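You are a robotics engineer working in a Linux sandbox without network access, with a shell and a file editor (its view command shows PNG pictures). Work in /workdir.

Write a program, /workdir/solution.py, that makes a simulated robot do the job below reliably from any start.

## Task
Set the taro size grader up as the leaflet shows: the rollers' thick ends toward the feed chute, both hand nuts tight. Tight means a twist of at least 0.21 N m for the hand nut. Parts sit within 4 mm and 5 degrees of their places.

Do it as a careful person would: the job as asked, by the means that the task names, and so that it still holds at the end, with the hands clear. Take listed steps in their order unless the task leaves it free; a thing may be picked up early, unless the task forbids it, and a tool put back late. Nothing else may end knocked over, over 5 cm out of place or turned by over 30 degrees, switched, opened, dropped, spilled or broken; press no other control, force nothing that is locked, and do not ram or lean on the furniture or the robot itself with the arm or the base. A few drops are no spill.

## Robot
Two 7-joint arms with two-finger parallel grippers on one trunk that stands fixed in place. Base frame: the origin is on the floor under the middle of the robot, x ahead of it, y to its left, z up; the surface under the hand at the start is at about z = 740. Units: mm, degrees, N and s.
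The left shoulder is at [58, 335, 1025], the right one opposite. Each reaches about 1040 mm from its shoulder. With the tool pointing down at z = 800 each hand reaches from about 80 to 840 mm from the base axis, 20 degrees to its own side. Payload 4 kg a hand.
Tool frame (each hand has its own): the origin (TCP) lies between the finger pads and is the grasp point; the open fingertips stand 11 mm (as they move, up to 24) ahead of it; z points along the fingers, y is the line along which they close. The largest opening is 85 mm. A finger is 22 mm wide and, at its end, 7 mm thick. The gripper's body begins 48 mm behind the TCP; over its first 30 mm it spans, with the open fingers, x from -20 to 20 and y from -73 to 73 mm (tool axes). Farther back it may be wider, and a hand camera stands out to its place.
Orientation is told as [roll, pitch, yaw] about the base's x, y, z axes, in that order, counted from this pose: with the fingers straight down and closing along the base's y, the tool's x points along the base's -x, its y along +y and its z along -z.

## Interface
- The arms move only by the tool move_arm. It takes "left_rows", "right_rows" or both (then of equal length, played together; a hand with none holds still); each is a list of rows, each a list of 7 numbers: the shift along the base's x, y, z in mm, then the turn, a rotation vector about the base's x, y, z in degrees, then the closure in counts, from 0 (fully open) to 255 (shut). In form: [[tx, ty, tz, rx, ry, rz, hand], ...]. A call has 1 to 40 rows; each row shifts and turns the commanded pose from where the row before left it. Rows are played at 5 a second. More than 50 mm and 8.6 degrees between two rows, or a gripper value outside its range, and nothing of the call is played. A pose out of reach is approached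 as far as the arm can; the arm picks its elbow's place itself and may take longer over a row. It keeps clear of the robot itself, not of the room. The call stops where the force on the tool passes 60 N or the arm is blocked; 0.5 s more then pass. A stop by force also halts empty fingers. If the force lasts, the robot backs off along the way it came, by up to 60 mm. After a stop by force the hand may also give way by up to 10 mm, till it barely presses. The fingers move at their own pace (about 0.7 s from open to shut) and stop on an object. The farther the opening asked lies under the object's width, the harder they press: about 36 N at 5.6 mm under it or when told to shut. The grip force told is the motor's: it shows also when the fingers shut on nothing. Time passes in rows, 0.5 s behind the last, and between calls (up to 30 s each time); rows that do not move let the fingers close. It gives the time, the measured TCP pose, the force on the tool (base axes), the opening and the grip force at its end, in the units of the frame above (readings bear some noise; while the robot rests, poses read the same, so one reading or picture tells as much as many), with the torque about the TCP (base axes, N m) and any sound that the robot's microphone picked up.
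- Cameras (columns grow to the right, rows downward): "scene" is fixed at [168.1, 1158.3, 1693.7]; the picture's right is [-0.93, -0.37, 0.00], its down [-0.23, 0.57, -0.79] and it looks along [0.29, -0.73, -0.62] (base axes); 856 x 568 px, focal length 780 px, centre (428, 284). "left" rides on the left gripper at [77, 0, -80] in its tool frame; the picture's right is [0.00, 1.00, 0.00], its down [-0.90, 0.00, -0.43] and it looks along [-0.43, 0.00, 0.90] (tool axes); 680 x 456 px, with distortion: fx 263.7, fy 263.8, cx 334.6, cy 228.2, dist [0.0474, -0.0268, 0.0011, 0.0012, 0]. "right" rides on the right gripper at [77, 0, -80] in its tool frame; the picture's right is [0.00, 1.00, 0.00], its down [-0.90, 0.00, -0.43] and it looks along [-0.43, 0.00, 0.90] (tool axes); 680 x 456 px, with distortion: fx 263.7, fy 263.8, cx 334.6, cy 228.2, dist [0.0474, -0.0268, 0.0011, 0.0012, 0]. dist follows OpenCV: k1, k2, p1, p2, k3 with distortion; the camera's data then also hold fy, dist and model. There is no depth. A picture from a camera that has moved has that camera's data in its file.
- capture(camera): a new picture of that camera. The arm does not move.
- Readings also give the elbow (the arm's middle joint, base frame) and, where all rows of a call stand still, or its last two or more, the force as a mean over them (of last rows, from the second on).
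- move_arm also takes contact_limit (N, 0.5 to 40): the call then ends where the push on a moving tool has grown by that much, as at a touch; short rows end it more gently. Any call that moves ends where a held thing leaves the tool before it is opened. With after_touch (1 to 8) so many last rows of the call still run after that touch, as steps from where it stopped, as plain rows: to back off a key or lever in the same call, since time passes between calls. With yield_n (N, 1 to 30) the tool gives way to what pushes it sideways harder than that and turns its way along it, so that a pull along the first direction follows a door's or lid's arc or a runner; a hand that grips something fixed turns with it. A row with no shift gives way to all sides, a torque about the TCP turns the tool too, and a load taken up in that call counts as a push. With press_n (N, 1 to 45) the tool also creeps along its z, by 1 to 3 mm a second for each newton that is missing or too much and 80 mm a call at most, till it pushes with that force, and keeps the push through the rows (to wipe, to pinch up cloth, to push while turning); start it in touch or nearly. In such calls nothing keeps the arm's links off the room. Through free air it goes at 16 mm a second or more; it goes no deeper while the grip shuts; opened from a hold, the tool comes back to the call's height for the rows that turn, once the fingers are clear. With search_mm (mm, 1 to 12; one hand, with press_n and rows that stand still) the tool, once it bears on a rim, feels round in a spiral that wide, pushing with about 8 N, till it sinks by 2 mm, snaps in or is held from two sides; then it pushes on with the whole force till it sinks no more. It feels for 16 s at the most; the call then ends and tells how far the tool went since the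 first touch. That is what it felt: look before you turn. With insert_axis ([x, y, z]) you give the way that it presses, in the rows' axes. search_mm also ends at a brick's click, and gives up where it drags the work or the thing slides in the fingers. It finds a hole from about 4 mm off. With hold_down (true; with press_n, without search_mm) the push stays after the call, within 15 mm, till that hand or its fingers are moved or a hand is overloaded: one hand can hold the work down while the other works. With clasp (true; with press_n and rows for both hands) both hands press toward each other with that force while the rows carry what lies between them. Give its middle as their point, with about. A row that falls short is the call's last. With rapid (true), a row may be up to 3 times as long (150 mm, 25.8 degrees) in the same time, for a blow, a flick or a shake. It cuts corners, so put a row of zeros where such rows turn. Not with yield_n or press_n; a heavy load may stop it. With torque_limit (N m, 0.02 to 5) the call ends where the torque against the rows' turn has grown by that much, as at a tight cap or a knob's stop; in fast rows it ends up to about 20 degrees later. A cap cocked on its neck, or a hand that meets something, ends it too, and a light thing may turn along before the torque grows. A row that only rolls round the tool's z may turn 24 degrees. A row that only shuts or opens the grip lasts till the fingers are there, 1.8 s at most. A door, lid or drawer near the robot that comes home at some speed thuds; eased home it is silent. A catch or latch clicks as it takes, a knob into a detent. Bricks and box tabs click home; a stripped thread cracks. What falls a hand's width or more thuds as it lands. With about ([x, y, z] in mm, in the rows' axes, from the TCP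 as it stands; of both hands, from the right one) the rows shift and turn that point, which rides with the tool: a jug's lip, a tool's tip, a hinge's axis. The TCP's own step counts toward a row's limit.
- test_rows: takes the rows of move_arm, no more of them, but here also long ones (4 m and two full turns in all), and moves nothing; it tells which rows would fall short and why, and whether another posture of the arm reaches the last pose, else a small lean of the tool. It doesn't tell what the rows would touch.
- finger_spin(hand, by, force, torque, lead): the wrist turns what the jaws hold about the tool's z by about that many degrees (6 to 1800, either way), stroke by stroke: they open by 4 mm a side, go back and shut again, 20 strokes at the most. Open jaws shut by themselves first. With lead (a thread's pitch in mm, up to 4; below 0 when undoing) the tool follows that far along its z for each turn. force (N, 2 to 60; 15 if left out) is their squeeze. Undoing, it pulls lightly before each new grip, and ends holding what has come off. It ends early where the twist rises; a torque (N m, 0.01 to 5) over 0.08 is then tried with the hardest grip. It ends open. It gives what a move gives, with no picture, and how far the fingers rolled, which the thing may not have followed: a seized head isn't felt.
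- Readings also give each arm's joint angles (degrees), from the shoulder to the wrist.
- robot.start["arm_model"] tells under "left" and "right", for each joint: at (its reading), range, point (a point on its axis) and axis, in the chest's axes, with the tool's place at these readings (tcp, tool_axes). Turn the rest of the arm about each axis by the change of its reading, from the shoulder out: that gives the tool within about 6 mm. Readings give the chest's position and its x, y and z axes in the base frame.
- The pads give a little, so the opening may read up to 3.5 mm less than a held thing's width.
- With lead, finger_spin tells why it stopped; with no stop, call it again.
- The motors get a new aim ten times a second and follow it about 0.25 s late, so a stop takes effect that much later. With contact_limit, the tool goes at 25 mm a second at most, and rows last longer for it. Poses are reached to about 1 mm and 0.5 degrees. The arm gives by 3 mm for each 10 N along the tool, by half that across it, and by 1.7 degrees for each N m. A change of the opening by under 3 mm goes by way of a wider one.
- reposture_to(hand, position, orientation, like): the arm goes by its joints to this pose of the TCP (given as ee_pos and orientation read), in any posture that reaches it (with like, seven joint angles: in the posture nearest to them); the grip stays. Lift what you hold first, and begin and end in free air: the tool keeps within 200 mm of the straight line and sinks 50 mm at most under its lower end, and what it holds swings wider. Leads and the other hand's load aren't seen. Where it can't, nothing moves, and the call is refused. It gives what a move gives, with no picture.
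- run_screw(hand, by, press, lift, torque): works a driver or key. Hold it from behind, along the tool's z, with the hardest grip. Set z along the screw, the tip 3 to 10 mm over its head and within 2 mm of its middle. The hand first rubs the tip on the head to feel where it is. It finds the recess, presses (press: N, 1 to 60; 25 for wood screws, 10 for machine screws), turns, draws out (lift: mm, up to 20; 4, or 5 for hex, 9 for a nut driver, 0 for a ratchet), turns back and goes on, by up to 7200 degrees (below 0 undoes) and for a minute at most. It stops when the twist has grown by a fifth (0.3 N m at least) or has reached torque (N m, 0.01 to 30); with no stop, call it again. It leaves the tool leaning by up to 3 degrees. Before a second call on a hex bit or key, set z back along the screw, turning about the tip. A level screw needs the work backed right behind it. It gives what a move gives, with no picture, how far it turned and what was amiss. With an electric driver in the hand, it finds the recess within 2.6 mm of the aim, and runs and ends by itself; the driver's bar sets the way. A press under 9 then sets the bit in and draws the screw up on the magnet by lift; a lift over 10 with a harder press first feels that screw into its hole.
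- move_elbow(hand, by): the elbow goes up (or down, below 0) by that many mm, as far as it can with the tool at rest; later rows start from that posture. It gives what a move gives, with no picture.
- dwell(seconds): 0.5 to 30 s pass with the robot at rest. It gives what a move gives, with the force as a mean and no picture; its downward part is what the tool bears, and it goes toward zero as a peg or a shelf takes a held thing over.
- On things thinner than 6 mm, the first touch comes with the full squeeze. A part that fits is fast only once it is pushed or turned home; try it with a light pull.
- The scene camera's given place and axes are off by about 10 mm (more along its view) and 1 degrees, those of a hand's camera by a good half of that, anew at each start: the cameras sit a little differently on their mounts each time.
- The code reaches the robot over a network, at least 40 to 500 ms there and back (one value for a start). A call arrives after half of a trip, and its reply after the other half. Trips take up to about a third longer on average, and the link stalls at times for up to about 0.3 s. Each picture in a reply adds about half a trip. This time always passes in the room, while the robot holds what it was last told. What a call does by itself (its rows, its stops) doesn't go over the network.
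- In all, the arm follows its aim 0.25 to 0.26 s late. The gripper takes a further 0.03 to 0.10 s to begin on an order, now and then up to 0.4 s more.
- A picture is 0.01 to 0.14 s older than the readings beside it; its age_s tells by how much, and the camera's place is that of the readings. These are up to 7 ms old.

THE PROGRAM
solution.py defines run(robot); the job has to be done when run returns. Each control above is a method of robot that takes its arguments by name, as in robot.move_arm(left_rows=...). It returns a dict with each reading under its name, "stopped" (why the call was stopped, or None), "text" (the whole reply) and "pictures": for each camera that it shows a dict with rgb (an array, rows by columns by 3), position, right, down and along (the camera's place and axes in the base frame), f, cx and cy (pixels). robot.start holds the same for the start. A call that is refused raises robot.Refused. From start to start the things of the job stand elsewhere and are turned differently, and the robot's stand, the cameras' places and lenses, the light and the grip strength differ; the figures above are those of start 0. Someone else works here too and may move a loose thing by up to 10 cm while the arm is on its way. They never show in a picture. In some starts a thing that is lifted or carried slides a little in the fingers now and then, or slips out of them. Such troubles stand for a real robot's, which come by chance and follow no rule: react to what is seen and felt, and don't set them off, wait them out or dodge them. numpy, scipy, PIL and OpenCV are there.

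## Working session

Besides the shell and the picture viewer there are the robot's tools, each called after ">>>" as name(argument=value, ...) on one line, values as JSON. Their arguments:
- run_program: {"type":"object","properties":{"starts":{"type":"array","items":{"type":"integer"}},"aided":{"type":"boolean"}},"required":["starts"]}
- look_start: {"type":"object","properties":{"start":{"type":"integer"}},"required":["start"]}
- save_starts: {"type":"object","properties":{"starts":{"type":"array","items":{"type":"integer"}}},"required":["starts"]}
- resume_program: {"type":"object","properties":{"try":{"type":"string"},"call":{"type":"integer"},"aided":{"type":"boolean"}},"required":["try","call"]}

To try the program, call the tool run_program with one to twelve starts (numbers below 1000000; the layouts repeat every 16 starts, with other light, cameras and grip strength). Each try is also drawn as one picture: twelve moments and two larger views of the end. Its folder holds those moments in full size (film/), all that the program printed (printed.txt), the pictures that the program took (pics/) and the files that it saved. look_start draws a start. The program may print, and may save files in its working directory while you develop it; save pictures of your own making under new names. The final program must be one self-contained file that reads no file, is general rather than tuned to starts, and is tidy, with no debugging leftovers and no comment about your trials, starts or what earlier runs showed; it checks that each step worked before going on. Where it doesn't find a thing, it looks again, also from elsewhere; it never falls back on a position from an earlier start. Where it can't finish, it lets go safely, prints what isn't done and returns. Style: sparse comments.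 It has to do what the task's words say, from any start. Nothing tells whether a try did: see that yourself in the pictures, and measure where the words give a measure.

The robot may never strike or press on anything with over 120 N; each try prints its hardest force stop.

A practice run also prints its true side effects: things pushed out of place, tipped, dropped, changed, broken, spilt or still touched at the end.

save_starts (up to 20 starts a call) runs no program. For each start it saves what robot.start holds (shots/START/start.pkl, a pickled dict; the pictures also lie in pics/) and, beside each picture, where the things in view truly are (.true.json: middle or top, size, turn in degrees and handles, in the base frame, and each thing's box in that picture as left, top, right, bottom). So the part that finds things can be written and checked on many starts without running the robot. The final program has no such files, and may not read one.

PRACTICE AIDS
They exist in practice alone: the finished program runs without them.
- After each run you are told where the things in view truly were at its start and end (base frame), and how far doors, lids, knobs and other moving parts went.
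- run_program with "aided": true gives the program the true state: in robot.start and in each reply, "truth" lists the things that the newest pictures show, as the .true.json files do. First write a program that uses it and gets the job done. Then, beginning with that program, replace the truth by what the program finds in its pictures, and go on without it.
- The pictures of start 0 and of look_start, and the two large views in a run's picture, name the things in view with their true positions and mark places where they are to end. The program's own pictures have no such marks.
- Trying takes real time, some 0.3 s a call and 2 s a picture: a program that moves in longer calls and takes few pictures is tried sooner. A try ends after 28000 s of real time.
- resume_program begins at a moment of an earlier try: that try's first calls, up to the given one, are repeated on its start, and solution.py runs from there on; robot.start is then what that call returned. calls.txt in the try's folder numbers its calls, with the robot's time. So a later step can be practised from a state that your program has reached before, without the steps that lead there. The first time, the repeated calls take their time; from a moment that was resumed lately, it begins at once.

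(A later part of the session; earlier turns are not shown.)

```bash
cd /workdir; cat src/b_models.py src/c_vision.py; cat dev/lib.py dev/base.py; cat /tmp/t.py
```

```text
# ---------------------------------------------------------------- the parts and the hand

GRADES = ("red", "orange", "yellow", "green")
BAY_PITCH = 85.0
BAY_FLOOR = 6.0
PLATE_TOP = 125.0
PLATE_MIDDLE = 179.0
SLOT, STUD = 35.0, 70.0
TRAY_MIDDLE, TRAY_FLOOR = 248.0, 139.0


def bay(grade):
    return (GRADES.index(grade) - 1.5) * BAY_PITCH


def grader_model(d):
    """Origin on the table amid the bays; x away from the labels, y toward the chute."""
    top, floor = d['top'], d['floor']
    solids = [box(-85, 85, -d['b0'], d['b1'], 0, floor)]
    for side in (-1, 1):
        y0, y1 = sorted((side * d['p0'], side * d['p1']))
        W=d['W']
        solids += [box(-W, W, y0, y1, floor, top - d['sd']),
                   box(-W, -d['s1'], y0, y1, top - d['sd'], top),
                   box(-d['s0'], d['s0'], y0, y1, top - d['sd'], top),
                   box(d['s1'], W, y0, y1, top - d['sd'], top),
                   Prism(circle(d['r1'], -d['stud'], side * d['sy'], 12), top, top + d['h1']),
                   Prism(circle(d['r2'], d['pin'], side * d['sy'], 12), top, top + d['h2'])]
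        solids.append(box(*sorted((side * d['ra0'], side * d['ra1'])), -d['p0'], d['p0'], floor, floor + d['rh'], drawn=False))
    solids += [box(-d['ra0'], d['ra0'], y - d['dw'], y + d['dw'], floor, floor + d['dh'], drawn=False) for y in (-BAY_PITCH, 0, BAY_PITCH)]
    tx,t0,t1,tw,tz0,tz1,tz2=[d[k] for k in 'tx t0 t1 tw tz0 tz1 tz2'.split()]
    solids += [box(-tx, tx, t0, t1, tz0, tz1),
               box(-tx, tx, t0, t0+tw, tz1, tz2), box(-tx, tx, t1-tw, t1, tz1, tz2),
               box(-tx, tw-tx, t0, t1, tz1, tz2), box(tx-tw, tx, t0, t1, tz1, tz2),
               box(-d['lx'], d['lx'], d['l0'], d['l1'], floor, tz0, drawn=False), box(-d['lx'], d['lx'], d['l2'], d['l3'], floor, tz0, drawn=False)]
    labels = [(level(rectangle(-d['la0'], -d['la1'], bay(g) - d['lw'], bay(g) + d['lw']), floor+d['lz']), Z, g) for g in GRADES]
    return Model(solids, labels, spacing=4)


def fingertip(opening):
    return np.sqrt(57.0 ** 2 - (opening / 2 - 5) ** 2) - 32.6


def fingers(opening):
    """The fingers and their linkage, in the tool's frame."""
    tip, pad = fingertip(opening), opening / 2
    solids = [box(-20, 20, -40, 40, -78, -49)]
    for side in (1, -1):
        pose = turn(Z, 90 - 90 * side)
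        links = np.array([(pad - 2, tip - 39), (0.1 * pad, -62), (64, -62), (pad + 35, tip - 48), (pad + 29, tip - 43),
                          (pad + 12, tip - 37)])
        solids += [box(-11, 11, pad, pad + 7, tip - 39, tip - 1, pose=pose),
                   box(-8, 8, pad + 7, pad + 13, tip - 39, tip - 10, pose=pose),
                   Prism(cv2.convexHull(links.astype(np.float32))[:, 0], -13, 13, pose @ turn(Z, 90) @ turn(X, 90))]
    return solids


# ---------------------------------------------------------------- pictures

CAMERA_MOUNT = at(76.9, 0, -80) @ turn(Y, -25.47) @ turn(Z, 90)
MOUNT_SPREAD = np.array([5, 5, 5, 0.6, 0.6, 0.6, 0.004])
CANVAS = (760, 500)
HUES = {"red": (-2, 17), "orange": (24, 11), "yellow": (49, 15), "green": (125, 50), "blue": (222, 28)}


def ramp(value, low, high):
    return np.clip((value - low) / (high - low), 0, 1)


def camera_pose(picture):
    T = np.eye(4)
    axes = np.array([picture["right"], picture["down"], picture["along"]]).T
    T[:3, :3] = Rotation.from_matrix(axes).as_matrix()
    T[:3, 3] = picture["position"]
    return T


class View:
    """An undistorted, white-balanced picture from a hand camera."""

    def __init__(self, picture, mount, opening):
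        self.mount, self.opening = mount, opening
        self.nominal = camera_pose(picture)
        self.tool = self.nominal @ inv(CAMERA_MOUNT)
        self.focal = picture["f"]
        self.middle = np.array(CANVAS) / 2
        lens = np.array([[picture["f"], 0, picture["cx"] - 0.5],
                         [0, picture.get("fy", picture["f"]), picture["cy"] - 0.5], [0, 0, 1]])
        ideal = np.array([[self.focal, 0, self.middle[0]], [0, self.focal, self.middle[1]], [0, 0, 1]])
        u, v = cv2.initUndistortRectifyMap(lens, np.array(picture.get("dist", [0.0] * 5)), None, ideal,
                                           CANVAS, cv2.CV_32FC1)
        height, width = picture["rgb"].shape[:2]
        self.inside = (u > 2) & (u < width - 3) & (v > 2) & (v < height - 3)
        rgb = cv2.remap(picture["rgb"], u, v, cv2.INTER_CUBIC, borderMode=cv2.BORDER_REPLICATE).astype(np.float32)
        some = rgb[self.inside][::11]
        plain = some[(some.max(1) > 60) & (some.max(1) < 250) & (np.ptp(some, axis=1) < 0.4 * some.max(1))]
        plain = plain[plain.sum(1) >= np.median(plain.sum(1))] if len(plain) > 50 else np.full((1, 3), 150.0)
        self.rgb = rgb / np.median(plain, axis=0).astype(np.float32)
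        self.layers = {}

    def pose(self, mount=None):
        return self.nominal @ twist(self.mount if mount is None else mount)

    def project(self, points, mount=None):
        mount = self.mount if mount is None else mount
        c = carry(inv(self.pose(mount)), points)
        uv = self.focal * (1 + mount[6]) * c[..., :2] / np.maximum(c[..., 2:], 1.0) + self.middle
        return np.where(c[..., 2:] > 1, uv, -1e4)

    def on_plane(self, uv, z):
        T = self.pose()
        ray = T[:3, :3] @ np.r_[(uv - self.middle) / (self.focal * (1 + self.mount[6])), 1]
        return T[:3, 3] + ray * (z - T[2, 3]) / min(ray[2], -1e-3)

    def silhouette(self, solids, pose):
        mask = np.zeros(CANVAS[::-1], np.uint8)
        camera = self.pose()
        for solid in solids:
            corners = carry(pose, solid.corners)
            depth = (corners - camera[:3, 3]) @ camera[:3, 2] - 10
            front, back = depth > 0, depth <= 0
            if front.any():
                share = (depth[front, None] / (depth[front, None] - depth[None, back]))[..., None]
                cut = corners[front, None] * (1 - share) + corners[None, back] * share
                uv = self.project(np.vstack([corners[front], cut.reshape(-1, 3)]))
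                cv2.fillConvexPoly(mask, cv2.convexHull(np.round(uv * 8).astype(np.int32)), 1, shift=3)
        return mask

    def clear(self):
        """Where the picture shows the scene and not the hand itself."""
        key = ("clear", *np.round(self.mount, 0))
        if key not in self.layers:
            hand = self.silhouette(fingers(self.opening), self.tool)
            margin = 7 if self.mount.any() else 41
            self.layers[key] = (self.inside & (cv2.dilate(hand, np.ones((margin, margin))) == 0)).astype(np.uint8)
        return self.layers[key]

    def likeness(self, colour):
        """How much each pixel looks like a colour, from 0 to 1."""
        if colour not in self.layers:
            soft = cv2.GaussianBlur(self.rgb, (0, 0), 0.7)
            hue, saturation, value = cv2.split(cv2.cvtColor(soft, cv2.COLOR_RGB2HSV))
            if colour in HUES:
                centre, width = HUES[colour]
                layer = (ramp(abs(wrap(hue - centre)), width + 3, width - 3) * ramp(saturation, 0.22, 0.42)
                         * ramp(value, 0.04, 0.08))
            else:
                small = cv2.resize(soft.min(2) * self.inside, None, fx=0.25, fy=0.25, interpolation=cv2.INTER_AREA)
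                ground = cv2.morphologyEx(small, cv2.MORPH_CLOSE, np.ones((17, 17)))
                ground = cv2.resize(cv2.blur(ground, (5, 5)), CANVAS) + 0.02
                if colour == "black":
                    layer = ramp(value / ground, 0.8, 0.45) * ramp(saturation, 0.45, 0.3)
                else:
                    tint = (soft[..., 2] - soft[..., 0]) / (value + 0.05)
                    layer = ramp(tint, 0.04, 0.1) * ramp(saturation, 0.4, 0.3) * ramp(value, 0.1, 0.2)
            self.layers[colour] = layer.astype(np.float32)
        return self.layers[colour]


def sample(image, uv):
    uv = uv.astype(np.float32)
    grid = uv if uv.ndim == 3 else uv[:, None]
    values = cv2.remap(image, grid[..., 0], grid[..., 1], cv2.INTER_LINEAR)
    return values if uv.ndim == 3 else values[:, 0]


def visible_edges(view, model, pose, blockers=()):
    """The model's edge samples in sight: index, pixel, outward normal, and whether they bound a colour."""
    eye = view.pose()[:3, 3]
    local_eye = carry(inv(pose), eye)
    sight = unit(local_eye - model.points)
    first, second = (sight * model.first).sum(1), (sight * model.second).sum(1)
    rim = first * second < 0
    uv = view.project(carry(pose, model.points))
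    wanted = np.where(model.painted, first > 0.25, rim | (~model.smooth & (first > 0)))
    index = np.flatnonzero(wanted & (sample(view.clear(), uv) > 0))
    if len(index):
        index = index[~model.hides(model.points[index] + 0.5 * sight[index], local_eye)]
    for other, other_pose in blockers:
        if len(index):
            back = inv(other_pose)
            index = index[~other.hides(carry(back @ pose, model.points[index] + 2 * sight[index]), carry(back, eye))]
    if not len(index):
        return index, np.zeros((0, 2)), np.zeros((0, 2)), np.zeros(0, bool)
    points, uv, painted = model.points[index], uv[index], model.painted[index]
    tangent = view.project(carry(pose, points + 0.1 * model.along[index])) - uv
    outward = model.second[index] + model.first[index] * ~painted[:, None]
    outward = view.project(carry(pose, points + 0.1 * outward)) - uv
    normal = unit(tangent[:, ::-1] * (1, -1))
    normal *= np.where((normal * outward).sum(1) < 0, -1, 1)[:, None]
    bounds = model.colour[index] != ""
    if (bounds & ~painted).any():
        body = view.silhouette([s for s in model.solids if s.colour], pose)
        bounds &= painted | (rim[index] & (sample(body, uv + 2.5 * normal) == 0))
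    return index, uv, normal, bounds


def find_edges(view, colours, uv, normal, bounds, reach):
    """The offset along each normal to the likeliest edge in the picture, and that edge's strength."""
    steps = np.arange(-reach - 3, reach + 3.1, 0.5)
    line = uv[:, None] + normal[:, None] * steps[:, None]
    side = normal[:, None, ::-1] * (1, -1)
    profile = sum(sample(view.rgb, line + k * side) for k in (-1, 0, 1)) / 3
    slope = norm(cv2.Sobel(cv2.GaussianBlur(profile, (5, 1), 1.0), -1, 1, 0, ksize=1), axis=2)
    score = np.minimum(slope, 0.15) + 0.1 * slope
    for colour in set(colours[bounds]):
        rows = bounds & (colours == colour)
        like = sample(view.likeness(colour), line[rows])
        step = np.roll(like, 5, 1) - np.roll(like, -5, 1)
        score[rows] *= np.clip(2 * step, 0.1 if reach < 4 else 0, 1)
    peak = (slope >= np.roll(slope, 1, 1)) & (slope > np.roll(slope, -1, 1)) & (abs(steps) <= reach)
    score *= peak & (sample(view.clear(), line) > 0)
    best = (score / (1 + (steps / reach) ** 2)).argmax(1).clip(1, len(steps) - 2)
    rows = np.arange(len(uv))
    before, top, after = (slope[rows, best + k] for k in (-1, 0, 1))
    offset = steps[best] + 0.25 * (after - before) / np.maximum(2 * top - before - after, 1e-6)
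    return offset, np.where(score[rows, best] > 0.008, top, 0)


Fit = namedtuple("Fit", "pose match count spread")
ON_TABLE = np.array([30, 30, 1e-3, 1e-4, 1e-4, 20])
FREE = np.array([15, 15, 15, 10, 10, 10.0])


def fit(model, pose, views, spread=ON_TABLE, reaches=(16, 10, 6, 4, 2.5, 2), blockers=(), axes=None,
        calibrate=False):
    """Moves a model onto the edges in the views, within a prior spread along the given axes.

    With calibrate, the views' camera mounts are corrected too.
    """
    axes = at(*carry(pose, model.centre)) if axes is None else axes
    mounts = list({id(v.mount): v.mount for v in views}.values()) if calibrate else []
    prior = np.concatenate([spread] + [MOUNT_SPREAD] * len(mounts))
    state = np.concatenate([np.zeros(6)] + mounts)
    slot = {id(m): slice(6 + 7 * k, 13 + 7 * k) for k, m in enumerate(mounts)}
    held_in_axes = inv(axes) @ pose

    def misses(values, view, points, normal, target):
        mount = values[slot[id(view.mount)]] if calibrate else None
        uv = view.project(carry(axes @ twist(values) @ held_in_axes, points), mount)
        return ((uv - target) * normal).sum(1)

    information = np.diag(prior ** -2.0)
    for reach in reaches:
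        current, pairs, seen = axes @ twist(state) @ held_in_axes, [], 0
        for view in views:
            index, uv, normal, bounds = visible_edges(view, model, current, blockers)
            if reach > 5 and bounds.sum() > 10:
                index, uv, normal, bounds = index[bounds], uv[bounds], normal[bounds], bounds[bounds]
            seen += len(index)
            if len(index):
                offset, strength = find_edges(view, model.colour[index], uv, normal, bounds, reach)
                weight = ramp(strength, 0.015, 0.15) * np.where(bounds, 1, 0.4)
                pairs.append((weight, (view, model.points[index], normal, uv + normal * offset[:, None])))
        if not pairs:
            return Fit(pose, 0.0, 0, spread)
        weight = np.concatenate([w for w, _ in pairs])

        def errors(values):
            return np.concatenate([misses(values, *pair) for _, pair in pairs])

        error = errors(state)
        slope = np.array([errors(state + d) - error for d in np.diag(prior * 1e-3)]).T / (prior * 1e-3)
        step = np.zeros(len(state))
        for scale in reach * np.array([0.6, 0.4, 0.3, 0.2, 0.2]):
            trust = weight / (1 + ((error + slope @ step) / scale) ** 2) / (0.3 * reach) ** 2
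            information = slope.T @ (slope * trust[:, None]) + np.diag(prior ** -2.0)
            step = -np.linalg.solve(information, slope.T @ (trust * error) + state / prior ** 2)
        state = state + step
        for mount in mounts:
            mount[:] = state[slot[id(mount)]]
    matched = ((abs(errors(state)) < 1) & (weight > 0.02)).sum()
    return Fit(axes @ twist(state) @ held_in_axes, matched / seen, seen, np.sqrt(np.diag(inv(information)))[:6])

import pickle, glob, os
_src=''.join(open(f).read() for f in sorted(glob.glob('/workdir/src/[a-y]_*.py')))
open('/tmp/_sol.py','w').write(_src)
exec(compile(_src,'/tmp/_sol.py','exec'))
def overlay(view,items,scale=2,blockers=(),crop=None):
    im=cv2.resize(np.clip(view.rgb*170,0,255).astype(np.uint8),None,fx=scale,fy=scale,interpolation=cv2.INTER_CUBIC)
    cl=cv2.resize(view.clear(),None,fx=scale,fy=scale); cs,_=cv2.findContours(cl,cv2.RETR_LIST,cv2.CHAIN_APPROX_NONE); cv2.drawContours(im,cs,-1,(0,90,255),1)
    U=[]
    for m,T in items:
        idx,uv,n,b=visible_edges(view,m,T,blockers)
        if not len(idx): continue
        off,st=find_edges(view,m.colour[idx],uv,n,b,2); U.append(uv)
        for p,o,s,bb in zip(uv,off,st,b):
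            q=((p+.5)*scale-.5)*16
            cv2.circle(im,(int(q[0]),int(q[1])),14,((0,255,0) if bb else (0,255,255)) if abs(o)<1 and s>.02 else (255,0,255),-1,cv2.LINE_AA,4)
    if crop and U:
        U=np.vstack(U)*scale; c=(U.min(0)+U.max(0))/2
        im=cv2.getRectSubPix(im,crop,(float(int(c[0]))+.5,float(int(c[1]))+.5))
    elif crop: im=cv2.resize(im,crop)
    return im
def sheet(ims,cols,path='/tmp/a.png'):
    ims=list(ims)
    while len(ims)%cols: ims.append(np.zeros_like(ims[0]))
    cv2.imwrite(path,np.vstack([np.hstack(ims[i:i+cols]) for i in range(0,len(ims),cols)])[...,::-1])
def load005():
    S=pickle.load(open('/workdir/runs/005_start0/shots.pkl','rb'))
    names=sorted(glob.glob('/workdir/runs/005_start0/pics/*_left.png'))[1:]+sorted(glob.glob('/workdir/runs/005_start0/pics/*_right.png'))[1:]
    M={h:np.zeros(7) for h in HANDS}
    return {int(n.split('/')[-1][:3]):View(s['pic'],M[s['hand']],s['w']) for n,s in zip(names,S)},M
def fit_dims(build,d,free,poses,views,blockers=(),iters=4,sig=2.0,spread=ON_TABLE,calibrate=False,reaches=(3,2,2)):
    """poses: list of pose, views: list of list"""
    d=dict(d)
    for it in range(iters):
        m=build(d); A=[];R=[];W=[]
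        for k,(T,vs) in enumerate(zip(poses,views)):
            r=fit(m,T,vs,spread,reaches,blockers,calibrate=calibrate); poses[k]=r.pose
        ms=[]
        for key in free:
            m2=build({**d,key:d[key]+0.01})
            from scipy.spatial import cKDTree
            f=lambda q:np.c_[q.points,q.along,q.first,q.second]
            dist,j=cKDTree(f(m2)).query(f(m)); dp=(m2.points[j]-m.points)/0.01; dp[dist>0.03]=0
            ms.append(dp)
        for T,vs in zip(poses,views):
            for v in vs:
                idx,uv,n,b=visible_edges(v,m,T,blockers)
                if not len(idx): continue
                off,st=find_edges(v,m.colour[idx],uv,n,b,2.5)
                A.append(np.array([((v.project(carry(T,m.points[idx]+0.01*dp[idx]))-uv)*n).sum(1)/0.01 for dp in ms]).T); R.append(off); W.append(ramp(st,.015,.15))
        A=np.vstack(A);R=np.concatenate(R);W=np.concatenate(W); x=np.zeros(len(free))
        for sc in (1.5,1,.6,.6):
            w=W/(1+((R-A@x)/sc)**2); H=A.T@(A*w[:,None])+np.eye(len(free))/sig**2; x=np.linalg.solve(H,A.T@(w*R))
        for key,dx in zip(free,x): d[key]=round(float(d[key]+dx),2)
        print(it,'match',round(r.match,3),'rms',np.sqrt((w*(R-A@x)**2).sum()/w.sum()).round(3),'maxstep',abs(x).max().round(2))
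    print(d); return d
import numpy as np, cv2, pickle
from scipy.spatial.transform import Rotation as Rot
R0=np.diag([-1.,1.,-1.])
def rot(o): return Rot.from_euler('xyz',o,degrees=True).as_matrix()@R0
class X:
    def __init__(s,robot):
        s.r=robot; s.last=robot.start; s.g={'left':0,'right':0}; s.n=0
        s.o={h:np.array(s.last[h+'_orientation']) for h in s.g}; s.shots=[]
    def pose(s,h): return np.array(s.last[h+'_ee_pos']), rot(s.last[h+'_orientation'])
    def go(s,h,p,o=None,g=None,step=45,rest=2,**k):
        p0,Ra=s.pose(h)
        o=s.o[h] if o is None else np.array(o,float)
        if g is not None: s.g[h]=g
        d=np.array(p,float)-p0
        n=int(max(1,np.ceil(np.linalg.norm(d)/step),np.ceil(np.linalg.norm(o-s.o[h])/7)))
        rows=[]
        for i in range(1,n+1):
            Rb=rot(s.o[h]+(o-s.o[h])*i/n)
            rows.append(list(d/n)+list(Rot.from_matrix(Rb@Ra.T).as_rotvec(degrees=True))+[s.g[h]]); Ra=Rb
        rows+=[[0]*6+[s.g[h]]]*rest
        s.o[h]=o
        for i in range(0,len(rows),40):
            s.last=s.r.move_arm(**{h+'_rows':rows[i:i+40]},**k)
        print('go',h,np.round(p,1),o,'->',s.last[h+'_ee_pos'],s.last[h+'_orientation'],s.last['stopped'],s.last[h+'_ft_force'],s.last[h+'_grip_width'],s.last[h+'_joint angles'],[l for l in s.last['text'].split('\n') if not l.startswith(('left_','right_','t:','chest'))])
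        return s.last
    def cap(s,h,tag=''):
        r=s.r.capture(camera=h)
        if h!='scene': s.shots.append(dict(hand=h,tag=tag,pic=r['pictures'][h],pos=s.last[h+'_ee_pos'],ori=s.last[h+'_orientation'],w=s.last[h+'_grip_width'],truth=r.get('truth')))
        return r
    def save(s): pickle.dump(s.shots,open('shots.pkl','wb'))
exec(open('dev/lib.py').read())
np.set_printoptions(precision=2,suppress=True,linewidth=150)
V,M=load005()
M['left'][:]=[ 3.85, -3.0,  2.5, -0.15 ,  0.2,  0.2, 0]; M['right'][:]=[ 1.15, -2.41,  0.39, -0.11, -0.43, -0.5,-.002]
ims=[]
def cup(d,c='yellow'):
    return Model([Prism(rounded(d['bx'],d['by'],d['br']),0,d['h'],top=rounded(d['tx'],d['ty'],d['tr']),colour=c)],[(level(rounded(d['tx']-d['w'],d['ty']-d['w'],4),d['h']),Z,None)])
ks=[144,146,149,151]; P=[at(556,-425,740,37)]
P[0]=fit(cup(dict(bx=57,by=37,br=6,tx=59,ty=39,tr=6,h=56,w=2.5)),P[0],[V[k] for k in ks]).pose
d=fit_dims(cup,dict(bx=57,by=37,br=6,tx=59,ty=39,tr=6,h=56,w=2.5),'bx by br tx ty tr h w'.split(),P,[[V[k] for k in ks]]); print(untwist(P[0]))
ims+=[overlay(V[k],[(cup(d),P[0])],2,crop=(600,480)) for k in (146,149,151)]
def chute(d):
    x,y,h,w=d['x'],d['y'],d['h'],d['w']
    side=turn(Z,90)@turn(X,90)
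    return Model([box(-x,w-x,-y,y,0,h,colour='grey'),box(x-w,x,-y,y,0,h,colour='grey'),box(-x,x,y-w,y,0,h,colour='grey'),
        Prism(np.array([(-y,0),(y-w,0),(y-w,d['f1']),(-y,d['f0'])]),w-x,x-w,side,colour='grey')])
ks=[57,59,62,64]; d=dict(x=42.5,y=43.5,h=52,w=3,f0=8,f1=22)
best=max((fit(chute(d),at(749,414,740,-158+a),[V[k] for k in ks]) for a in (0,90,180,270)),key=lambda r:r.match); print(best[1:3],untwist(best.pose)); P=[best.pose]
d=fit_dims(chute,d,list(d),P,[[V[k] for k in ks]],iters=6); print(untwist(P[0]))
ims+=[overlay(V[k],[(chute(d),P[0])],2,crop=(600,480)) for k in (57,59,64)]
def bar(d):
    return Model([box(-d['x'],d['x'],-d['y'],d['y'],0,d['h'],colour='black')],[(level(circle(d['r'],s*d['s'],0,16),d['h']),Z,None) for s in(-1,1)],spacing=2)
ks=[67,69,72]; d=dict(x=85,y=9,h=10,r=5,s=70); P=[fit(bar(d),at(393,346,740,162),[V[k] for k in ks]).pose]
d=fit_dims(bar,d,list(d),P,[[V[k] for k in ks]]); print(untwist(P[0]))
ims+=[overlay(V[k],[(bar(d),P[0])],2,crop=(600,480)) for k in (69,)]
def nut(d):
    return Model([Prism(circle(d['R']),0,d['h'],colour='red')],[(level(circle(d['r'],0,0,16),d['h']),Z,None)],spacing=2)
ks=[74,76,79,81]; d=dict(R=15.4,h=19,r=4.2); P=[fit(nut(d),at(355,126,740),[V[k] for k in ks]).pose]
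d=fit_dims(nut,d,list(d),P,[[V[k] for k in ks]]); print(untwist(P[0]))
ims+=[overlay(V[k],[(nut(d),P[0])],5,crop=(600,480)) for k in (76,)]
def roller(d):
    ys=[d['y0'],d['y1'],0,d['y3'],d['y4']]; A=turn(X,-90)
    return Model([Prism(circle(d['r%d'%i]),ys[i],ys[i+1],A,colour='blue') for i in range(4)]+[Prism(circle(d['rs'],sides=12),-d['L'],d['L'],A)])
ks=[86,88,91,17,24,26,38,40]; d=dict(y0=-168,y1=-85,y3=85,y4=168,r0=8,r1=12,r2=16,r3=20,rs=5,L=190); sp=np.array([30,30,3,1,1e-4,5])
P=[fit(roller(d),T,[V[k] for k in ks],sp).pose for T in (at(484,43,770,-3),at(556,46,770,-3))]
d=fit_dims(roller,d,list(d),P,[[V[k] for k in ks]]*2,spread=sp); print(untwist(P[0]),untwist(P[1]))
ims+=[overlay(V[k],[(roller(d),P[0]),(roller(d),P[1])],1.3,crop=(600,480)) for k in (86,)]
sheet(ims,3)
```

View /workdir/start0/pics/000_scene.png

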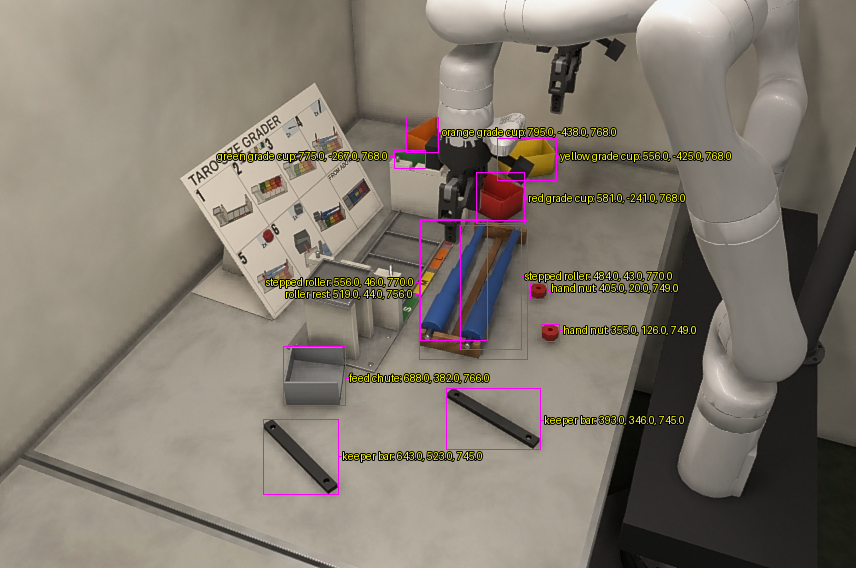

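```bash
cd /workdir; python3 tools_list.py; cat tools_list.py; ls runs/005_start0 runs/005_start0/pics | head -90; cat shots/0/pics/000_scene.true.json | head -c 2500
```

```text
0 [479.2, 256.4, 1045.9] [432.3, -156.7, 1064.3] [0.0, 0.0, 0.0] [0.0, 0.0, 0.0] f 780.3 263.7 263.7
    chute 688,382,766 y-159; green 775,-267,768 y-150; nut 355,126,749 y-1; nut 405,20,749 y142; bar 393,346,745 y72; bar 643,523,745 y64; orange 795,-438,768 y-19; red 581,-241,768 y68; rest 519,44,756 y-87; roller 484,43,770 y-87; roller 556,46,770 y-87; yellow 556,-425,768 y127
2 [375.6, 265.7, 1150.6] [443.8, -120.3, 1130.6] [0.0, 0.0, 0.1] [0.0, 0.0, 0.0] f 780.3 263.7 263.7
    chute 858,389,766 y-139; green 631,-232,768 y-108; nut 432,426,749 y79; nut 568,338,749 y-172; bar 387,69,745 y-158; bar 554,411,745 y-85; orange 762,-304,768 y8; red 376,-151,768 y-163; rest 519,45,756 y-90; roller 484,45,770 y-90; roller 556,45,770 y-90; yellow 480,-383,768 y-5
3 [421.6, 183.1, 1149.7] [445.4, -114.0, 1059.5] [0.0, 0.0, 0.0] [0.0, 0.0, 0.1] f 623.4 263.7 263.7
    chute 717,415,766 y-143; green 625,-270,768 y-115; nut 383,173,749 y172; nut 876,247,749 y77; bar 513,339,745 y79; bar 565,454,745 y132; orange 768,-429,768 y49; red 419,-207,768 y-9; rest 512,66,756 y-91; roller 477,67,770 y-91; roller 549,66,770 y-91; yellow 460,-391,768 y-119
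4 [469.0, 274.7, 1051.8] [419.0, -189.3, 1135.4] [0.0, 0.0, 0.0] [0.0, 0.0, 0.0] f 780.3 263.7 263.7
    chute 637,380,766 y-120; green 691,-261,768 y-57; nut 397,212,749 y148; nut 471,341,749 y88; bar 459,441,745 y-46; bar 683,508,745 y-82; orange 764,-421,768 y159; red 548,-280,768 y7; rest 504,74,756 y-87; roller 469,72,770 y-87; roller 541,76,770 y-87; yellow 375,-325,768 y16
5 [431.7, 158.3, 1071.0] [485.2, -245.1, 1047.4] [0.0, 0.0, 0.0] [0.0, 0.0, 0.0] f 471.6 263.7 263.7
    chute 724,489,766 y-29; green 757,-254,768 y170; nut 366,-36,749 y-12; nut 613,336,749 y63; bar 412,337,745 y-75; bar 483,477,745 y-126; orange 887,-402,768 y-89; red 505,-231,768 y-171; rest 512,83,756 y-91; roller 476,83,770 y-91; roller 548,82,770 y-91; yellow 564,-435,768 y-31
6 [439.9, 133.7, 1122.5] [413.7, -200.7, 1101.1] [0.0, 0.0, 0.0] [0.0, 0.0, 0.0] f 780.3 263.7 263.7
    chute 743,383,766 y-44; green 751,-283,768 y-90; nut 390,-39,749 y-100; nut 414,335,749 y127; bar 565,389,745 y-106; bar 572,518,745 y118; orange 754,-448,768 y-55; red 569,-219,768 y-97; rest 525,62,756 y-91; roller 490,62,770 y-91; roller 562,61,770 y-91; yellow 460,-404,768 y134
7 [427.6, 169.0, 1081.7] [417.9, -191.7, 1073.0] [0.0, 0.0, 0.0] [0.0, 0.0, 0.0] f 780.3 263.7 263.7
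    chute 615,434,766 y122; green 724,-387,768 y-110; nut 332,42,749 y170; nut 667,260,749 y-171; bar 355,265,745 y6; bar 534,259,745 y-128; orange 676,-530,768 y171; red 475,-353,768 y-78; rest 500,-43,756 y-94; roller 465,-41,770 y-94; roller 537,-45,770 y-94; yellow 438,-528,768 y17
8 [475.4, 263.2, 1045.3] [451.9, -85.2, 1065.2] [0.0, 0.0, 0.0] [0.0, 0.0, 0.0] f 780.3 263.7 263.7
    chute 704,390,766 y86; green 732,-238,768 y-112; nut 396,103,749 y97; nut 487,486,749 y-86; bar 346,205,745 y-131; bar 431,369,745 y-118; orange 720,-393,768 y33; red 464,-260,768 y-103; rest 518,49,756 y-92; roller 483,50,770 y-92; roller 555,48,770 y-92; yellow 555,-426,768 y168
9 [428.3, 167.6, 1141.3] [440.7, -131.0, 1130.3] [-0.1, -0.1, 0.0] [0.0, 0.0, 0.0] f 597.6 263.7 263.7
    chute 785,467,766 y55; green 694,-226,768 y-74; nut 420,9,749 y168; nut 541,561,749 y95; bar 425,371,745 y-24; bar 590,393,745 y-55; orange 658,-398,768 y-62; red 476,-214,768 y116; rest 521,69,756 y-90; roller 486,69,770 y-90; roller 558,68,770 y-90; yellow 463,-378,768 y-64
10 [425.1, 175.1, 1140.4] [498.7, -215.9, 1060.8] [0.0, 0.0, 0.0] [0.0, 0.0, 0.0] f 692.5 263.7 263.7
    chute 552,430,766 y75; green 757,-365,768 y-99; nut 398,263,749 y17; nut 653,254,749 y-147; bar 511,332,745 y-88; bar 743,322,745 y174; orange 811,-514,768 y123; red 474,-360,768 y43; rest 497,8,756 y-100; roller 463,14,770 y-100; roller 534,2,770 y-100; yellow 529,-518,768 y-17
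11 [432.3, 156.6, 1108.8] [408.2, -212.0, 1109.8] [0.0, 0.0, 0.0] [0.0, -0.1, 0.0] f 543.6 263.7 263.7
    chute 754,351,766 y-118; green 802,-389,768 y-95; nut 356,-9,749 y-33; nut 457,357,749 y-129; bar 475,209,745 y104; bar 628,320,745 y-158; orange 555,-409,768 y-104; red 390,-359,768 y-162; rest 505,-37,756 y-86; roller 470,-39,770 y-86; roller 542,-34,770 y-86; yellow 614,-534,768 y101
13 [421.6, 183.7, 1112.2] [353.6, -128.1, 1153.4] [-0.1, -0.1, 0.1] [0.0, 0.0, 0.0] f 650.3 263.7 263.7
    chute 635,458,766 y179; green 673,-339,768 y-70; nut 376,17,749 y-89; nut 522,391,749 y-14; bar 343,222,745 y84; bar 651,286,745 y69; orange 714,-501,768 y-98; red 425,-328,768 y179; rest 517,-52,756 y-89; roller 482,-52,770 y-89; roller 554,-51,770 y-89; yellow 495,-490,768 y-30
14 [406.8, 214.2, 1119.4] [433.2, -154.4, 1097.3] [0.0, 0.0, 0.0] [0.1, -0.1, 0.0] f 666.9 263.7 263.7
    chute 727,397,766 y170; green 602,-255,768 y-92; nut 732,532,749 y68; nut 788,119,750 y149; bar 382,347,745 y76; bar 552,405,745 y-154; orange 696,-400,768 y-63; red 360,-202,768 y94; rest 500,69,756 y-85; roller 465,66,770 y-85; roller 537,73,770 y-85; yellow 453,-432,768 y41
15 [443.2, 121.9, 1094.5] [480.5, -254.2, 1076.2] [0.0, 0.0, 0.0] [0.0, -0.1, 0.0] f 522.7 263.7 263.7
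    chute 830,290,766 y75; green 733,-356,768 y-122; nut 398,34,749 y-53; nut 468,313,749 y134; bar 470,396,745 y69; bar 500,216,745 y-74; orange 694,-556,768 y94; red 512,-335,768 y-112; rest 510,-47,756 y-87; roller 475,-49,770 y-87; roller 547,-45,770 y-87; yellow 548,-531,768 y150
17 [411.4, 205.2, 1136.4] [448.5, -100.3, 1091.2] [-0.1, -0.1, 0.0] [0.0, 0.0, 0.0] f 665.3 263.7 263.7
    chute 479,475,766 y24; green 696,-228,768 y-94; nut 773,366,749 y-63; nut 873,377,749 y-27; bar 520,343,745 y113; bar 689,549,745 y-6; orange 705,-372,768 y-152; red 465,-238,768 y87; rest 512,24,756 y-94; roller 477,27,770 y-94; roller 549,21,770 y-94; yellow 528,-379,768 y2
28 [430.8, 161.1, 1128.6] [411.4, -205.5, 1090.3] [0.0, 0.0, 0.0] [0.0, 0.0, 0.0] f 590.7 263.7 263.7
    chute 754,409,766 y-80; green 705,-240,768 y-97; nut 411,-68,749 y100; nut 527,257,749 y-81; bar 370,315,745 y41; bar 603,368,745 y66; orange 760,-417,768 y-39; red 500,-252,768 y-86; rest 522,7,756 y-93; roller 487,9,770 y-93; roller 559,5,770 y-93; yellow 546,-418,768 y23
33 [285.0, 595.3, 1119.6] [436.7, -144.4, 1136.5] [0.0, 0.0, 0.0] [0.0, -0.2, -0.1] f 546.9 263.7 263.7
    chute 479,475,766 y24; green 696,-229,768 y-94; nut 773,366,749 y-63; nut 873,377,749 y-27; bar 520,343,745 y113; bar 689,549,745 y-6; orange 704,-372,768 y-152; red 465,-238,768 y87; rest 512,24,756 y-94; roller 477,26,770 y-94; roller 549,21,770 y-94; yellow 527,-379,768 y2
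import json,glob,pickle,sys,os
for s in sorted(map(int,os.listdir('shots'))):
    th={}
    for c in ['scene','left','right']:
        for t in json.load(open(f'shots/{s}/pics/000_{c}.true.json'))['things']:
            th[(t['name'],tuple(t['centre']))]=t
    d=pickle.load(open(f'shots/{s}/start.pkl','rb'))
    print(s,d['left_ee_pos'],d['right_ee_pos'],d['left_orientation'],d['right_orientation'], 'f',d['pictures']['scene']['f'],d['pictures']['left']['f'],d['pictures']['right']['f'])
    print('   ','; '.join(f"{k[0].split()[0] if 'cup' in k[0] else k[0].split()[-1]} {int(k[1][0])},{int(k[1][1])},{int(k[1][2])} y{int(t['yaw'])}" for k,t in sorted(th.items())))
runs/005_start0:
calls.txt
film
film.png
pics
printed.txt
shots.pkl
solution.py

runs/005_start0/pics:
000_left.json
000_left.png
000_right.json
000_right.png
000_scene.json
000_scene.png
003_left.json
003_left.png
006_left.json
006_left.png
008_left.json
008_left.png
010_left.json
010_left.png
012_left.json
012_left.png
015_left.json
015_left.png
017_left.json
017_left.png
019_left.json
019_left.png
022_left.json
022_left.png
024_left.json
024_left.png
026_left.json
026_left.png
029_left.json
029_left.png
031_left.json
031_left.png
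033_left.json
033_left.png
036_left.json
036_left.png
038_left.json
038_left.png
040_left.json
040_left.png
043_left.json
043_left.png
045_left.json
045_left.png
047_left.json
047_left.png
050_left.json
050_left.png
052_left.json
052_left.png
054_left.json
054_left.png
057_left.json
057_left.png
059_left.json
059_left.png
062_left.json
062_left.png
064_left.json
064_left.png
067_left.json
067_left.png
069_left.json
069_left.png
072_left.json
072_left.png
074_left.json
074_left.png
076_left.json
076_left.png
079_left.json
079_left.png
081_left.json
081_left.png
084_left.json
084_left.png
086_left.json
086_left.png
088_left.json
088_left.png
{"time_s": 0.0, "things": [{"name": "green grade cup", "centre": [775.0, -267.0, 768.0], "size": [78.0, 118.0, 56.0], "yaw": -150.0, "tilt": 0, "foot_top_z": [740.0, 796.0], "box": [394, 150, 425, 168]}, {"name": "yellow grade cup", "centre": [556.0, -425.0, 768.0], "size": [78.0, 118.0, 56.0], "yaw": 127.0, "tilt": 0, "foot_top_z": [740.0, 796.0], "box": [497, 138, 556, 180]}, {"name": "orange grade cup", "centre": [795.0, -438.0, 768.0], "size": [78.0, 118.0, 56.0], "yaw": -19.0, "tilt": 0, "foot_top_z": [740.0, 796.0], "box": [406, 117, 438, 152]}, {"name": "red grade cup", "centre": [581.0, -241.0, 768.0], "size": [78.0, 118.0, 56.0], "yaw": 68.0, "tilt": 0, "foot_top_z": [740.0, 796.0], "box": [476, 172, 524, 223]}, {"name": "stepped roller", "centre": [484.0, 43.0, 770.0], "size": [380.0, 40.0, 40.0], "yaw": -87.0, "tilt": 9, "foot_top_z": [747.0, 793.0], "box": [460, 225, 521, 349]}, {"name": "keeper bar", "centre": [393.0, 346.0, 745.0], "size": [18.0, 170.0, 10.0], "yaw": 72.0, "tilt": 0, "foot_top_z": [740.0, 750.0], "box": [446, 388, 540, 449]}, {"name": "stepped roller", "centre": [556.0, 46.0, 770.0], "size": [380.0, 40.0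, 40.0], "yaw": -87.0, "tilt": 9, "foot_top_z": [747.0, 793.0], "box": [420, 219, 487, 340]}, {"name": "keeper bar", "centre": [643.0, 523.0, 745.0], "size": [18.0, 170.0, 10.0], "yaw": 64.0, "tilt": 0, "foot_top_z": [740.0, 750.0], "box": [263, 419, 338, 494]}, {"name": "feed chute", "centre": [688.0, 382.0, 766.0], "size": [87.0, 85.0, 52.0], "yaw": -159.0, "tilt": 0, "foot_top_z": [740.0, 792.0], "box": [283, 346, 345, 405]}, {"name": "hand nut", "centre": [355.0, 126.0, 749.0], "size": [32.0, 32.0, 19.0], "yaw": -1.0, "tilt": 0, "foot_top_z": [740.0, 759.0], "box": [541, 324, 559, 341]}, {"name": "hand nut", "centre": [405.0, 20.0, 749.0], "size": [32.0, 32.0, 19.0], "yaw": 142.0, "tilt": 0, "foot_top_z": [740.0, 759.0], "box": [530, 283, 547, 299]}, {"name": "roller rest", "centre": [519.0, 44.0, 756.0], "size": [364.0, 110.0, 33.0], "yaw": -87.0, "tilt": 0, "foot_top_z": [740.0, 773.0], "box": [419, 220, 527, 359]}]}
```

```bash
cd /workdir; ls runs/004_start0/pics/*.png; cat dev/mont.py; python3 dev/mont.py /tmp/a.png 3 0.9 n runs/005_start0/pics/{003,008,017,026,076,086}_left.png; cat runs/005_start0/printed.txt | cut -c1-260 | head -30
```

```text
runs/004_start0/pics/000_left.png
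runs/004_start0/pics/000_right.png
runs/004_start0/pics/000_scene.png
runs/004_start0/pics/002_right.png
runs/004_start0/pics/004_left.png
runs/004_start0/pics/007_left.png
runs/004_start0/pics/009_left.png
runs/004_start0/pics/011_left.png
runs/004_start0/pics/013_left.png
runs/004_start0/pics/016_left.png
runs/004_start0/pics/018_left.png
runs/004_start0/pics/020_left.png
runs/004_start0/pics/022_left.png
runs/004_start0/pics/025_left.png
runs/004_start0/pics/027_left.png
runs/004_start0/pics/029_left.png
runs/004_start0/pics/030_scene.png
import sys
from PIL import Image, ImageDraw
def mont(files,out,cols=2,scale=1.0,rot=False):
    ims=[Image.open(f).convert('RGB') for f in files]
    if rot: ims=[i.rotate(180) for i in ims]
    w=int(max(i.width for i in ims)*scale); h=int(max(i.height for i in ims)*scale)
    W=Image.new('RGB',(w*cols,h*((len(ims)+cols-1)//cols)))
    for k,(i,f) in enumerate(zip(ims,files)):
        i=i.resize((int(i.width*scale),int(i.height*scale)),Image.LANCZOS)
        ImageDraw.Draw(i).text((4,4),'/'.join(f.split('/')[-3:]),fill=(255,255,0))
        W.paste(i,((k%cols)*w,(k//cols)*h))
    W.save(out)
if __name__=='__main__':
    mont(sys.argv[5:],sys.argv[1],int(sys.argv[2]),float(sys.argv[3]),sys.argv[4]=='r')
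go right [ 350 -300 1100] [  0.   0. -20.] -> [351.2, -298.4, 1100.2] [0.0, -0.1, -20.1] None [1.2, 0.1, 0.7] 85.4 [-30.9, -2.2, -34.9, 98.3, -1.2, 83.5, 156.1] ["right joints allow a turn about the tool's z of: [330.0, -20.0]"]
go left [ 700   60 1000] [  0. -35.   0.] -> [699.7, 61.3, 1000.8] [0.1, -34.8, 0.0] None [0.0, 0.6, -0.7] 85.3 [13.6, 38.7, -30.2, 75.2, 51.3, 49.4, 119.1] ["left joints allow a turn about the tool's z of: [60.0, -360.0]"]
go left [830  60 890] [  0. -35.   0.] -> [829.9, 58.0, 889.4] [0.0, -35.0, 0.0] None [-0.1, -0.8, 1.0] 85.3 [14.5, 60.7, -27.9, 51.2, 53.2, 47.2, 128.6] ["left joints allow a turn about the tool's z of: [50.0, -350.0]"]
go left [835   0 890] [  0. -35.   0.] -> [835.5, 0.2, 889.4] [0.0, -35.0, 0.0] None [0.6, 0.6, 0.1] 85.3 [21.1, 66.0, -27.9, 38.6, 52.0, 53.6, 130.7] ["left joints allow a turn about the tool's z of: [50.0, -330.0]"]
go left [835 -30 960] [  0. -35.   0.] -> [835.5, -28.8, 959.7] [0.0, -35.0, 0.0] None [0.6, -1.3, 0.5] 85.3 [26.4, 67.6, -29.4, 20.8, 48.9, 66.3, 139.6] ["left joints allow a turn about the tool's z of: [30.0, -320.0]"]
go left [840  60 960] [  0. -35.   0.] -> [839.4, 61.2, 960.7] [-0.1, -35.0, 0.0] None [0.0, -0.3, 0.5] 85.3 [14.9, 58.7, -29.8, 42.0, 48.3, 55.9, 137.3] ["left joints allow a turn about the tool's z of: [40.0, -340.0]"]
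go left [ 700   60 1000] [  0. -35.   0.] -> [697.5, 60.0, 998.6] [0.0, -35.2, 0.0] None [-0.3, -1.1, -0.1] 85.3 [14.0, 38.4, -29.7, 76.2, 51.8, 48.5, 118.0] ["left joints allow a turn about the tool's z of: [60.0, -360.0]"]
go left [660  60 960] [0. 0. 0.] -> [662.2, 59.3, 961.7] [0.1, 0.0, 0.1] None [-0.7, -0.1, -0.2] 85.3 [15.4, 58.9, -37.7, 32.4, 31.7, 94.2, 145.4] ["left joints allow a turn about the tool's z of: [30.0, -340.0]"]
go left [690 200 950] [0. 0. 0.] -> [690.7, 196.6, 947.8] [0.0, 0.0, 0.1] None [0.7, -0.7, -0.6] 85.3 [0.5, 56.3, -38.2, 41.8, 31.0, 88.7, 155.1] ["left joints allow a turn about the tool's z of: [20.0, -350.0]"]
go left [680 120 950] [ 0.  0. 45.] -> [680.2, 122.1, 951.8] [0.0, 0.1, 44.7] None [-0.2, 0.8, -0.8] 85.3 [10.2, 56.6, -29.9, 37.3, 24.5, 89.9, 107.5] ["left joints allow a turn about the tool's z of: [70.0, -300.0]"]
go left [660 200 950] [ 0.  0. 90.] -> [659.9, 200.3, 950.0] [-0.2, -0.2, 90.1] None [1.0, 0.1, -0.2] 85.3 [2.4, 48.5, -24.7, 53.5, 18.7, 81.1, 67.7] ["left joints allow a turn about the tool's z of: [120.0, -270.0]"]
go left [670  60 950] [ 0.  0. 90.] -> [669.7, 59.8, 950.1] [0.2, 0.0, 90.1] None [0.8, -0.5, 0.4] 85.3 [18.5, 58.7, -22.5, 31.0, 19.0, 92.4, 60.0] ["left joints allow a turn about the tool's z of: [120.0, -250.0]"]
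go left [680 250 960] [  0.   0. 135.] -> [680.0, 250.9, 959.0] [0.1, 0.2, 135.1] None [0.6, 0.8, -0.2] 85.3 [1.3, 48.9, -15.3, 48.8, 11.4, 83.3, 32.1] ["left joints allow a turn about the tool's z of: [160.0, -230.0]"]
go left [640 200 950] [  0.   0. 180.] -> [640.9, 199.8, 950.6] [-0.2, 0.0, 179.7] None [-0.2, -0.2, 0.0] 85.3 [10.0, 43.6, -5.7, 59.4, 4.2, 77.2, -14.7] ["left joints allow a turn about the tool's z of: [210.0, -180.0]"]
go left [640  50 950] [  0.   0. 180.] -> [638.5, 46.4, 949.7] [-0.2, -0.1, -179.8] None [0.0, -0.4, -0.7] 85.3 [24.5, 52.2, -4.7, 42.3, 3.9, 85.7, -27.9] ["left joints allow a turn about the tool's z of: [220.0, -160.0]"]
go left [660 120 950] [  0.   0. 225.] -> [661.7, 122.6, 949.7] [0.4, -0.1, -134.8] None [0.3, 0.2, -0.1] 85.3 [19.6, 50.0, 2.2, 46.6, -2.0, 83.2, -63.1] ["left joints allow a turn about the tool's z of: [260.0, -120.0]"]
go left [680 200 950] [  0.   0. 270.] -> [680.4, 200.6, 948.9] [-0.1, 0.1, -90.3] None [0.3, 0.3, 0.0] 85.3 [15.9, 49.9, 11.5, 47.1, -8.7, 83.7, -97.1] ["left joints allow a turn about the tool's z of: [290.0, -90.0]"]
go left [680  60 950] [  0.   0. 270.] -> [678.1, 59.7, 950.1] [-0.1, 0.1, -89.8] None [0.0, 0.2, 0.3] 85.3 [26.1, 59.1, 11.8, 27.5, -10.1, 94.0, -110.8] ["left joints allow a turn about the tool's z of: [300.0, -70.0]"]
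go left [680 330 950] [  0.   0. 270.] -> [680.2, 330.6, 951.1] [0.0, -0.3, -89.9] None [-0.3, -0.2, -0.7] 85.3 [4.4, 47.4, 12.0, 52.0, -9.2, 81.3, -84.9] ["left joints allow a turn about the tool's z of: [290.0, -100.0]"]
go left [680 230 960] [  0. -25. 270.] -> [681.9, 228.7, 959.8] [0.2, -25.0, -90.1] None [0.2, 0.4, 0.2] 85.3 [-2.3, 48.3, 1.3, 53.5, -26.3, 80.6, -81.8] ["left joints allow a turn about the tool's z of: [290.0, -100.0]"]
go left [680 230 960] [  0.  25. 270.] -> [678.8, 230.5, 960.4] [-0.2, 25.1, -90.0] None [0.0, 0.4, 0.7] 85.3 [26.9, 56.1, 22.4, 38.8, 5.9, 93.2, -103.0] ["left joints allow a turn about the tool's z of: [290.0, -80.0]"]
go left [680 230 960] [ 25.   0. 270.] -> [680.3, 230.8, 959.4] [25.3, 0.1, -89.9] None [1.0, 0.4, -0.5] 85.3 [19.2, 31.5, 12.4, 86.3, -3.2, 37.9, -98.0] ["left joints allow a turn about the tool's z of: [320.0, -120.0]"]
go left [640 230 960] [-20.   0. 270.] -> [637.9, 230.0, 959.5] [-19.9, 0.0, -90.1] None [-0.2, -0.4, 0.1] 85.3 [7.7, 64.4, -3.8, 17.7, 0.1, 117.6, -99.8] ["left joints allow a turn about the tool's z of: [0.0, 0.0]"]
go left [690 420 960] [  0.   0. 270.] -> [691.2, 420.0, 961.2] [-0.6, -0.1, -90.2] None [-0.1, 0.8, 0.4] 85.3 [-9.0, 51.1, -2.5, 42.3, 2.0, 87.2, -82.5] ["left joints allow a turn about the tool's z of: [270.0, -100.0]"]
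go left [690 420 860] [  0.   0. 270.] -> [689.8, 420.6, 859.1] [0.3, 0.3, -89.7] None [-0.1, 0.0, 0.3] 85.3 [-9.8, 53.8, -4.0, 56.0, 3.7, 70.0, -84.1] ["left joints allow a turn about the tool's z of: [280.0, -110.0]"]
go left [660 420 860] [  0.   0. 200.] -> [660.3, 418.8, 859.8] [-0.3, -0.2, -160.1] None [1.0, 0.5, -0.5] 85.3 [-16.9, 51.4, -18.8, 63.6, 16.0, 67.6, -21.2] ["left joints allow a turn about the tool's z of: [220.0, -190.0]"]
go left [660 440 860] [  0.   0. 130.] -> [659.9, 439.0, 859.9] [0.3, -0.1, 129.9] None [0.1, 0.9, -0.2] 85.3 [-25.3, 54.9, -34.7, 62.4, 29.4, 71.1, 43.1] ["left joints allow a turn about the tool's z of: [150.0, -260.0]"]
go left [690 440 860] [ 0.  0. 60.] -> [690.1, 441.4, 860.1] [-0.3, 0.1, 60.3] None [-0.4, -0.4, 0.7] 85.3 [-26.9, 61.9, -47.8, 53.5, 41.6, 78.4, 109.3] ["left joints allow a turn about the tool's z of: [70.0, -320.0]"]
go left [393 346 860] [ 0.  0. 72.] -> [393.4, 347.7, 861.3] [0.2, 0.1, 71.6] None [0.1, -0.7, -0.2] 85.3 [-43.1, 31.2, -54.9, 121.2, 36.0, 45.9, 74.0] ["left joints allow a turn about the tool's z of: [140.0, -360.0]"]
go left [393 346 800] [ 0.  0. 72.] -> [393.1, 344.0, 799.9] [0.0, -0.1, 72.1] None [-0.8, -0.2, 1.0] 85.3 [-34.2, 37.1, -44.2, 125.5, 46.6, 35.4, 63.6] ["left joints allow a turn about the tool's z of: [140.0, -360.0]"]
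```

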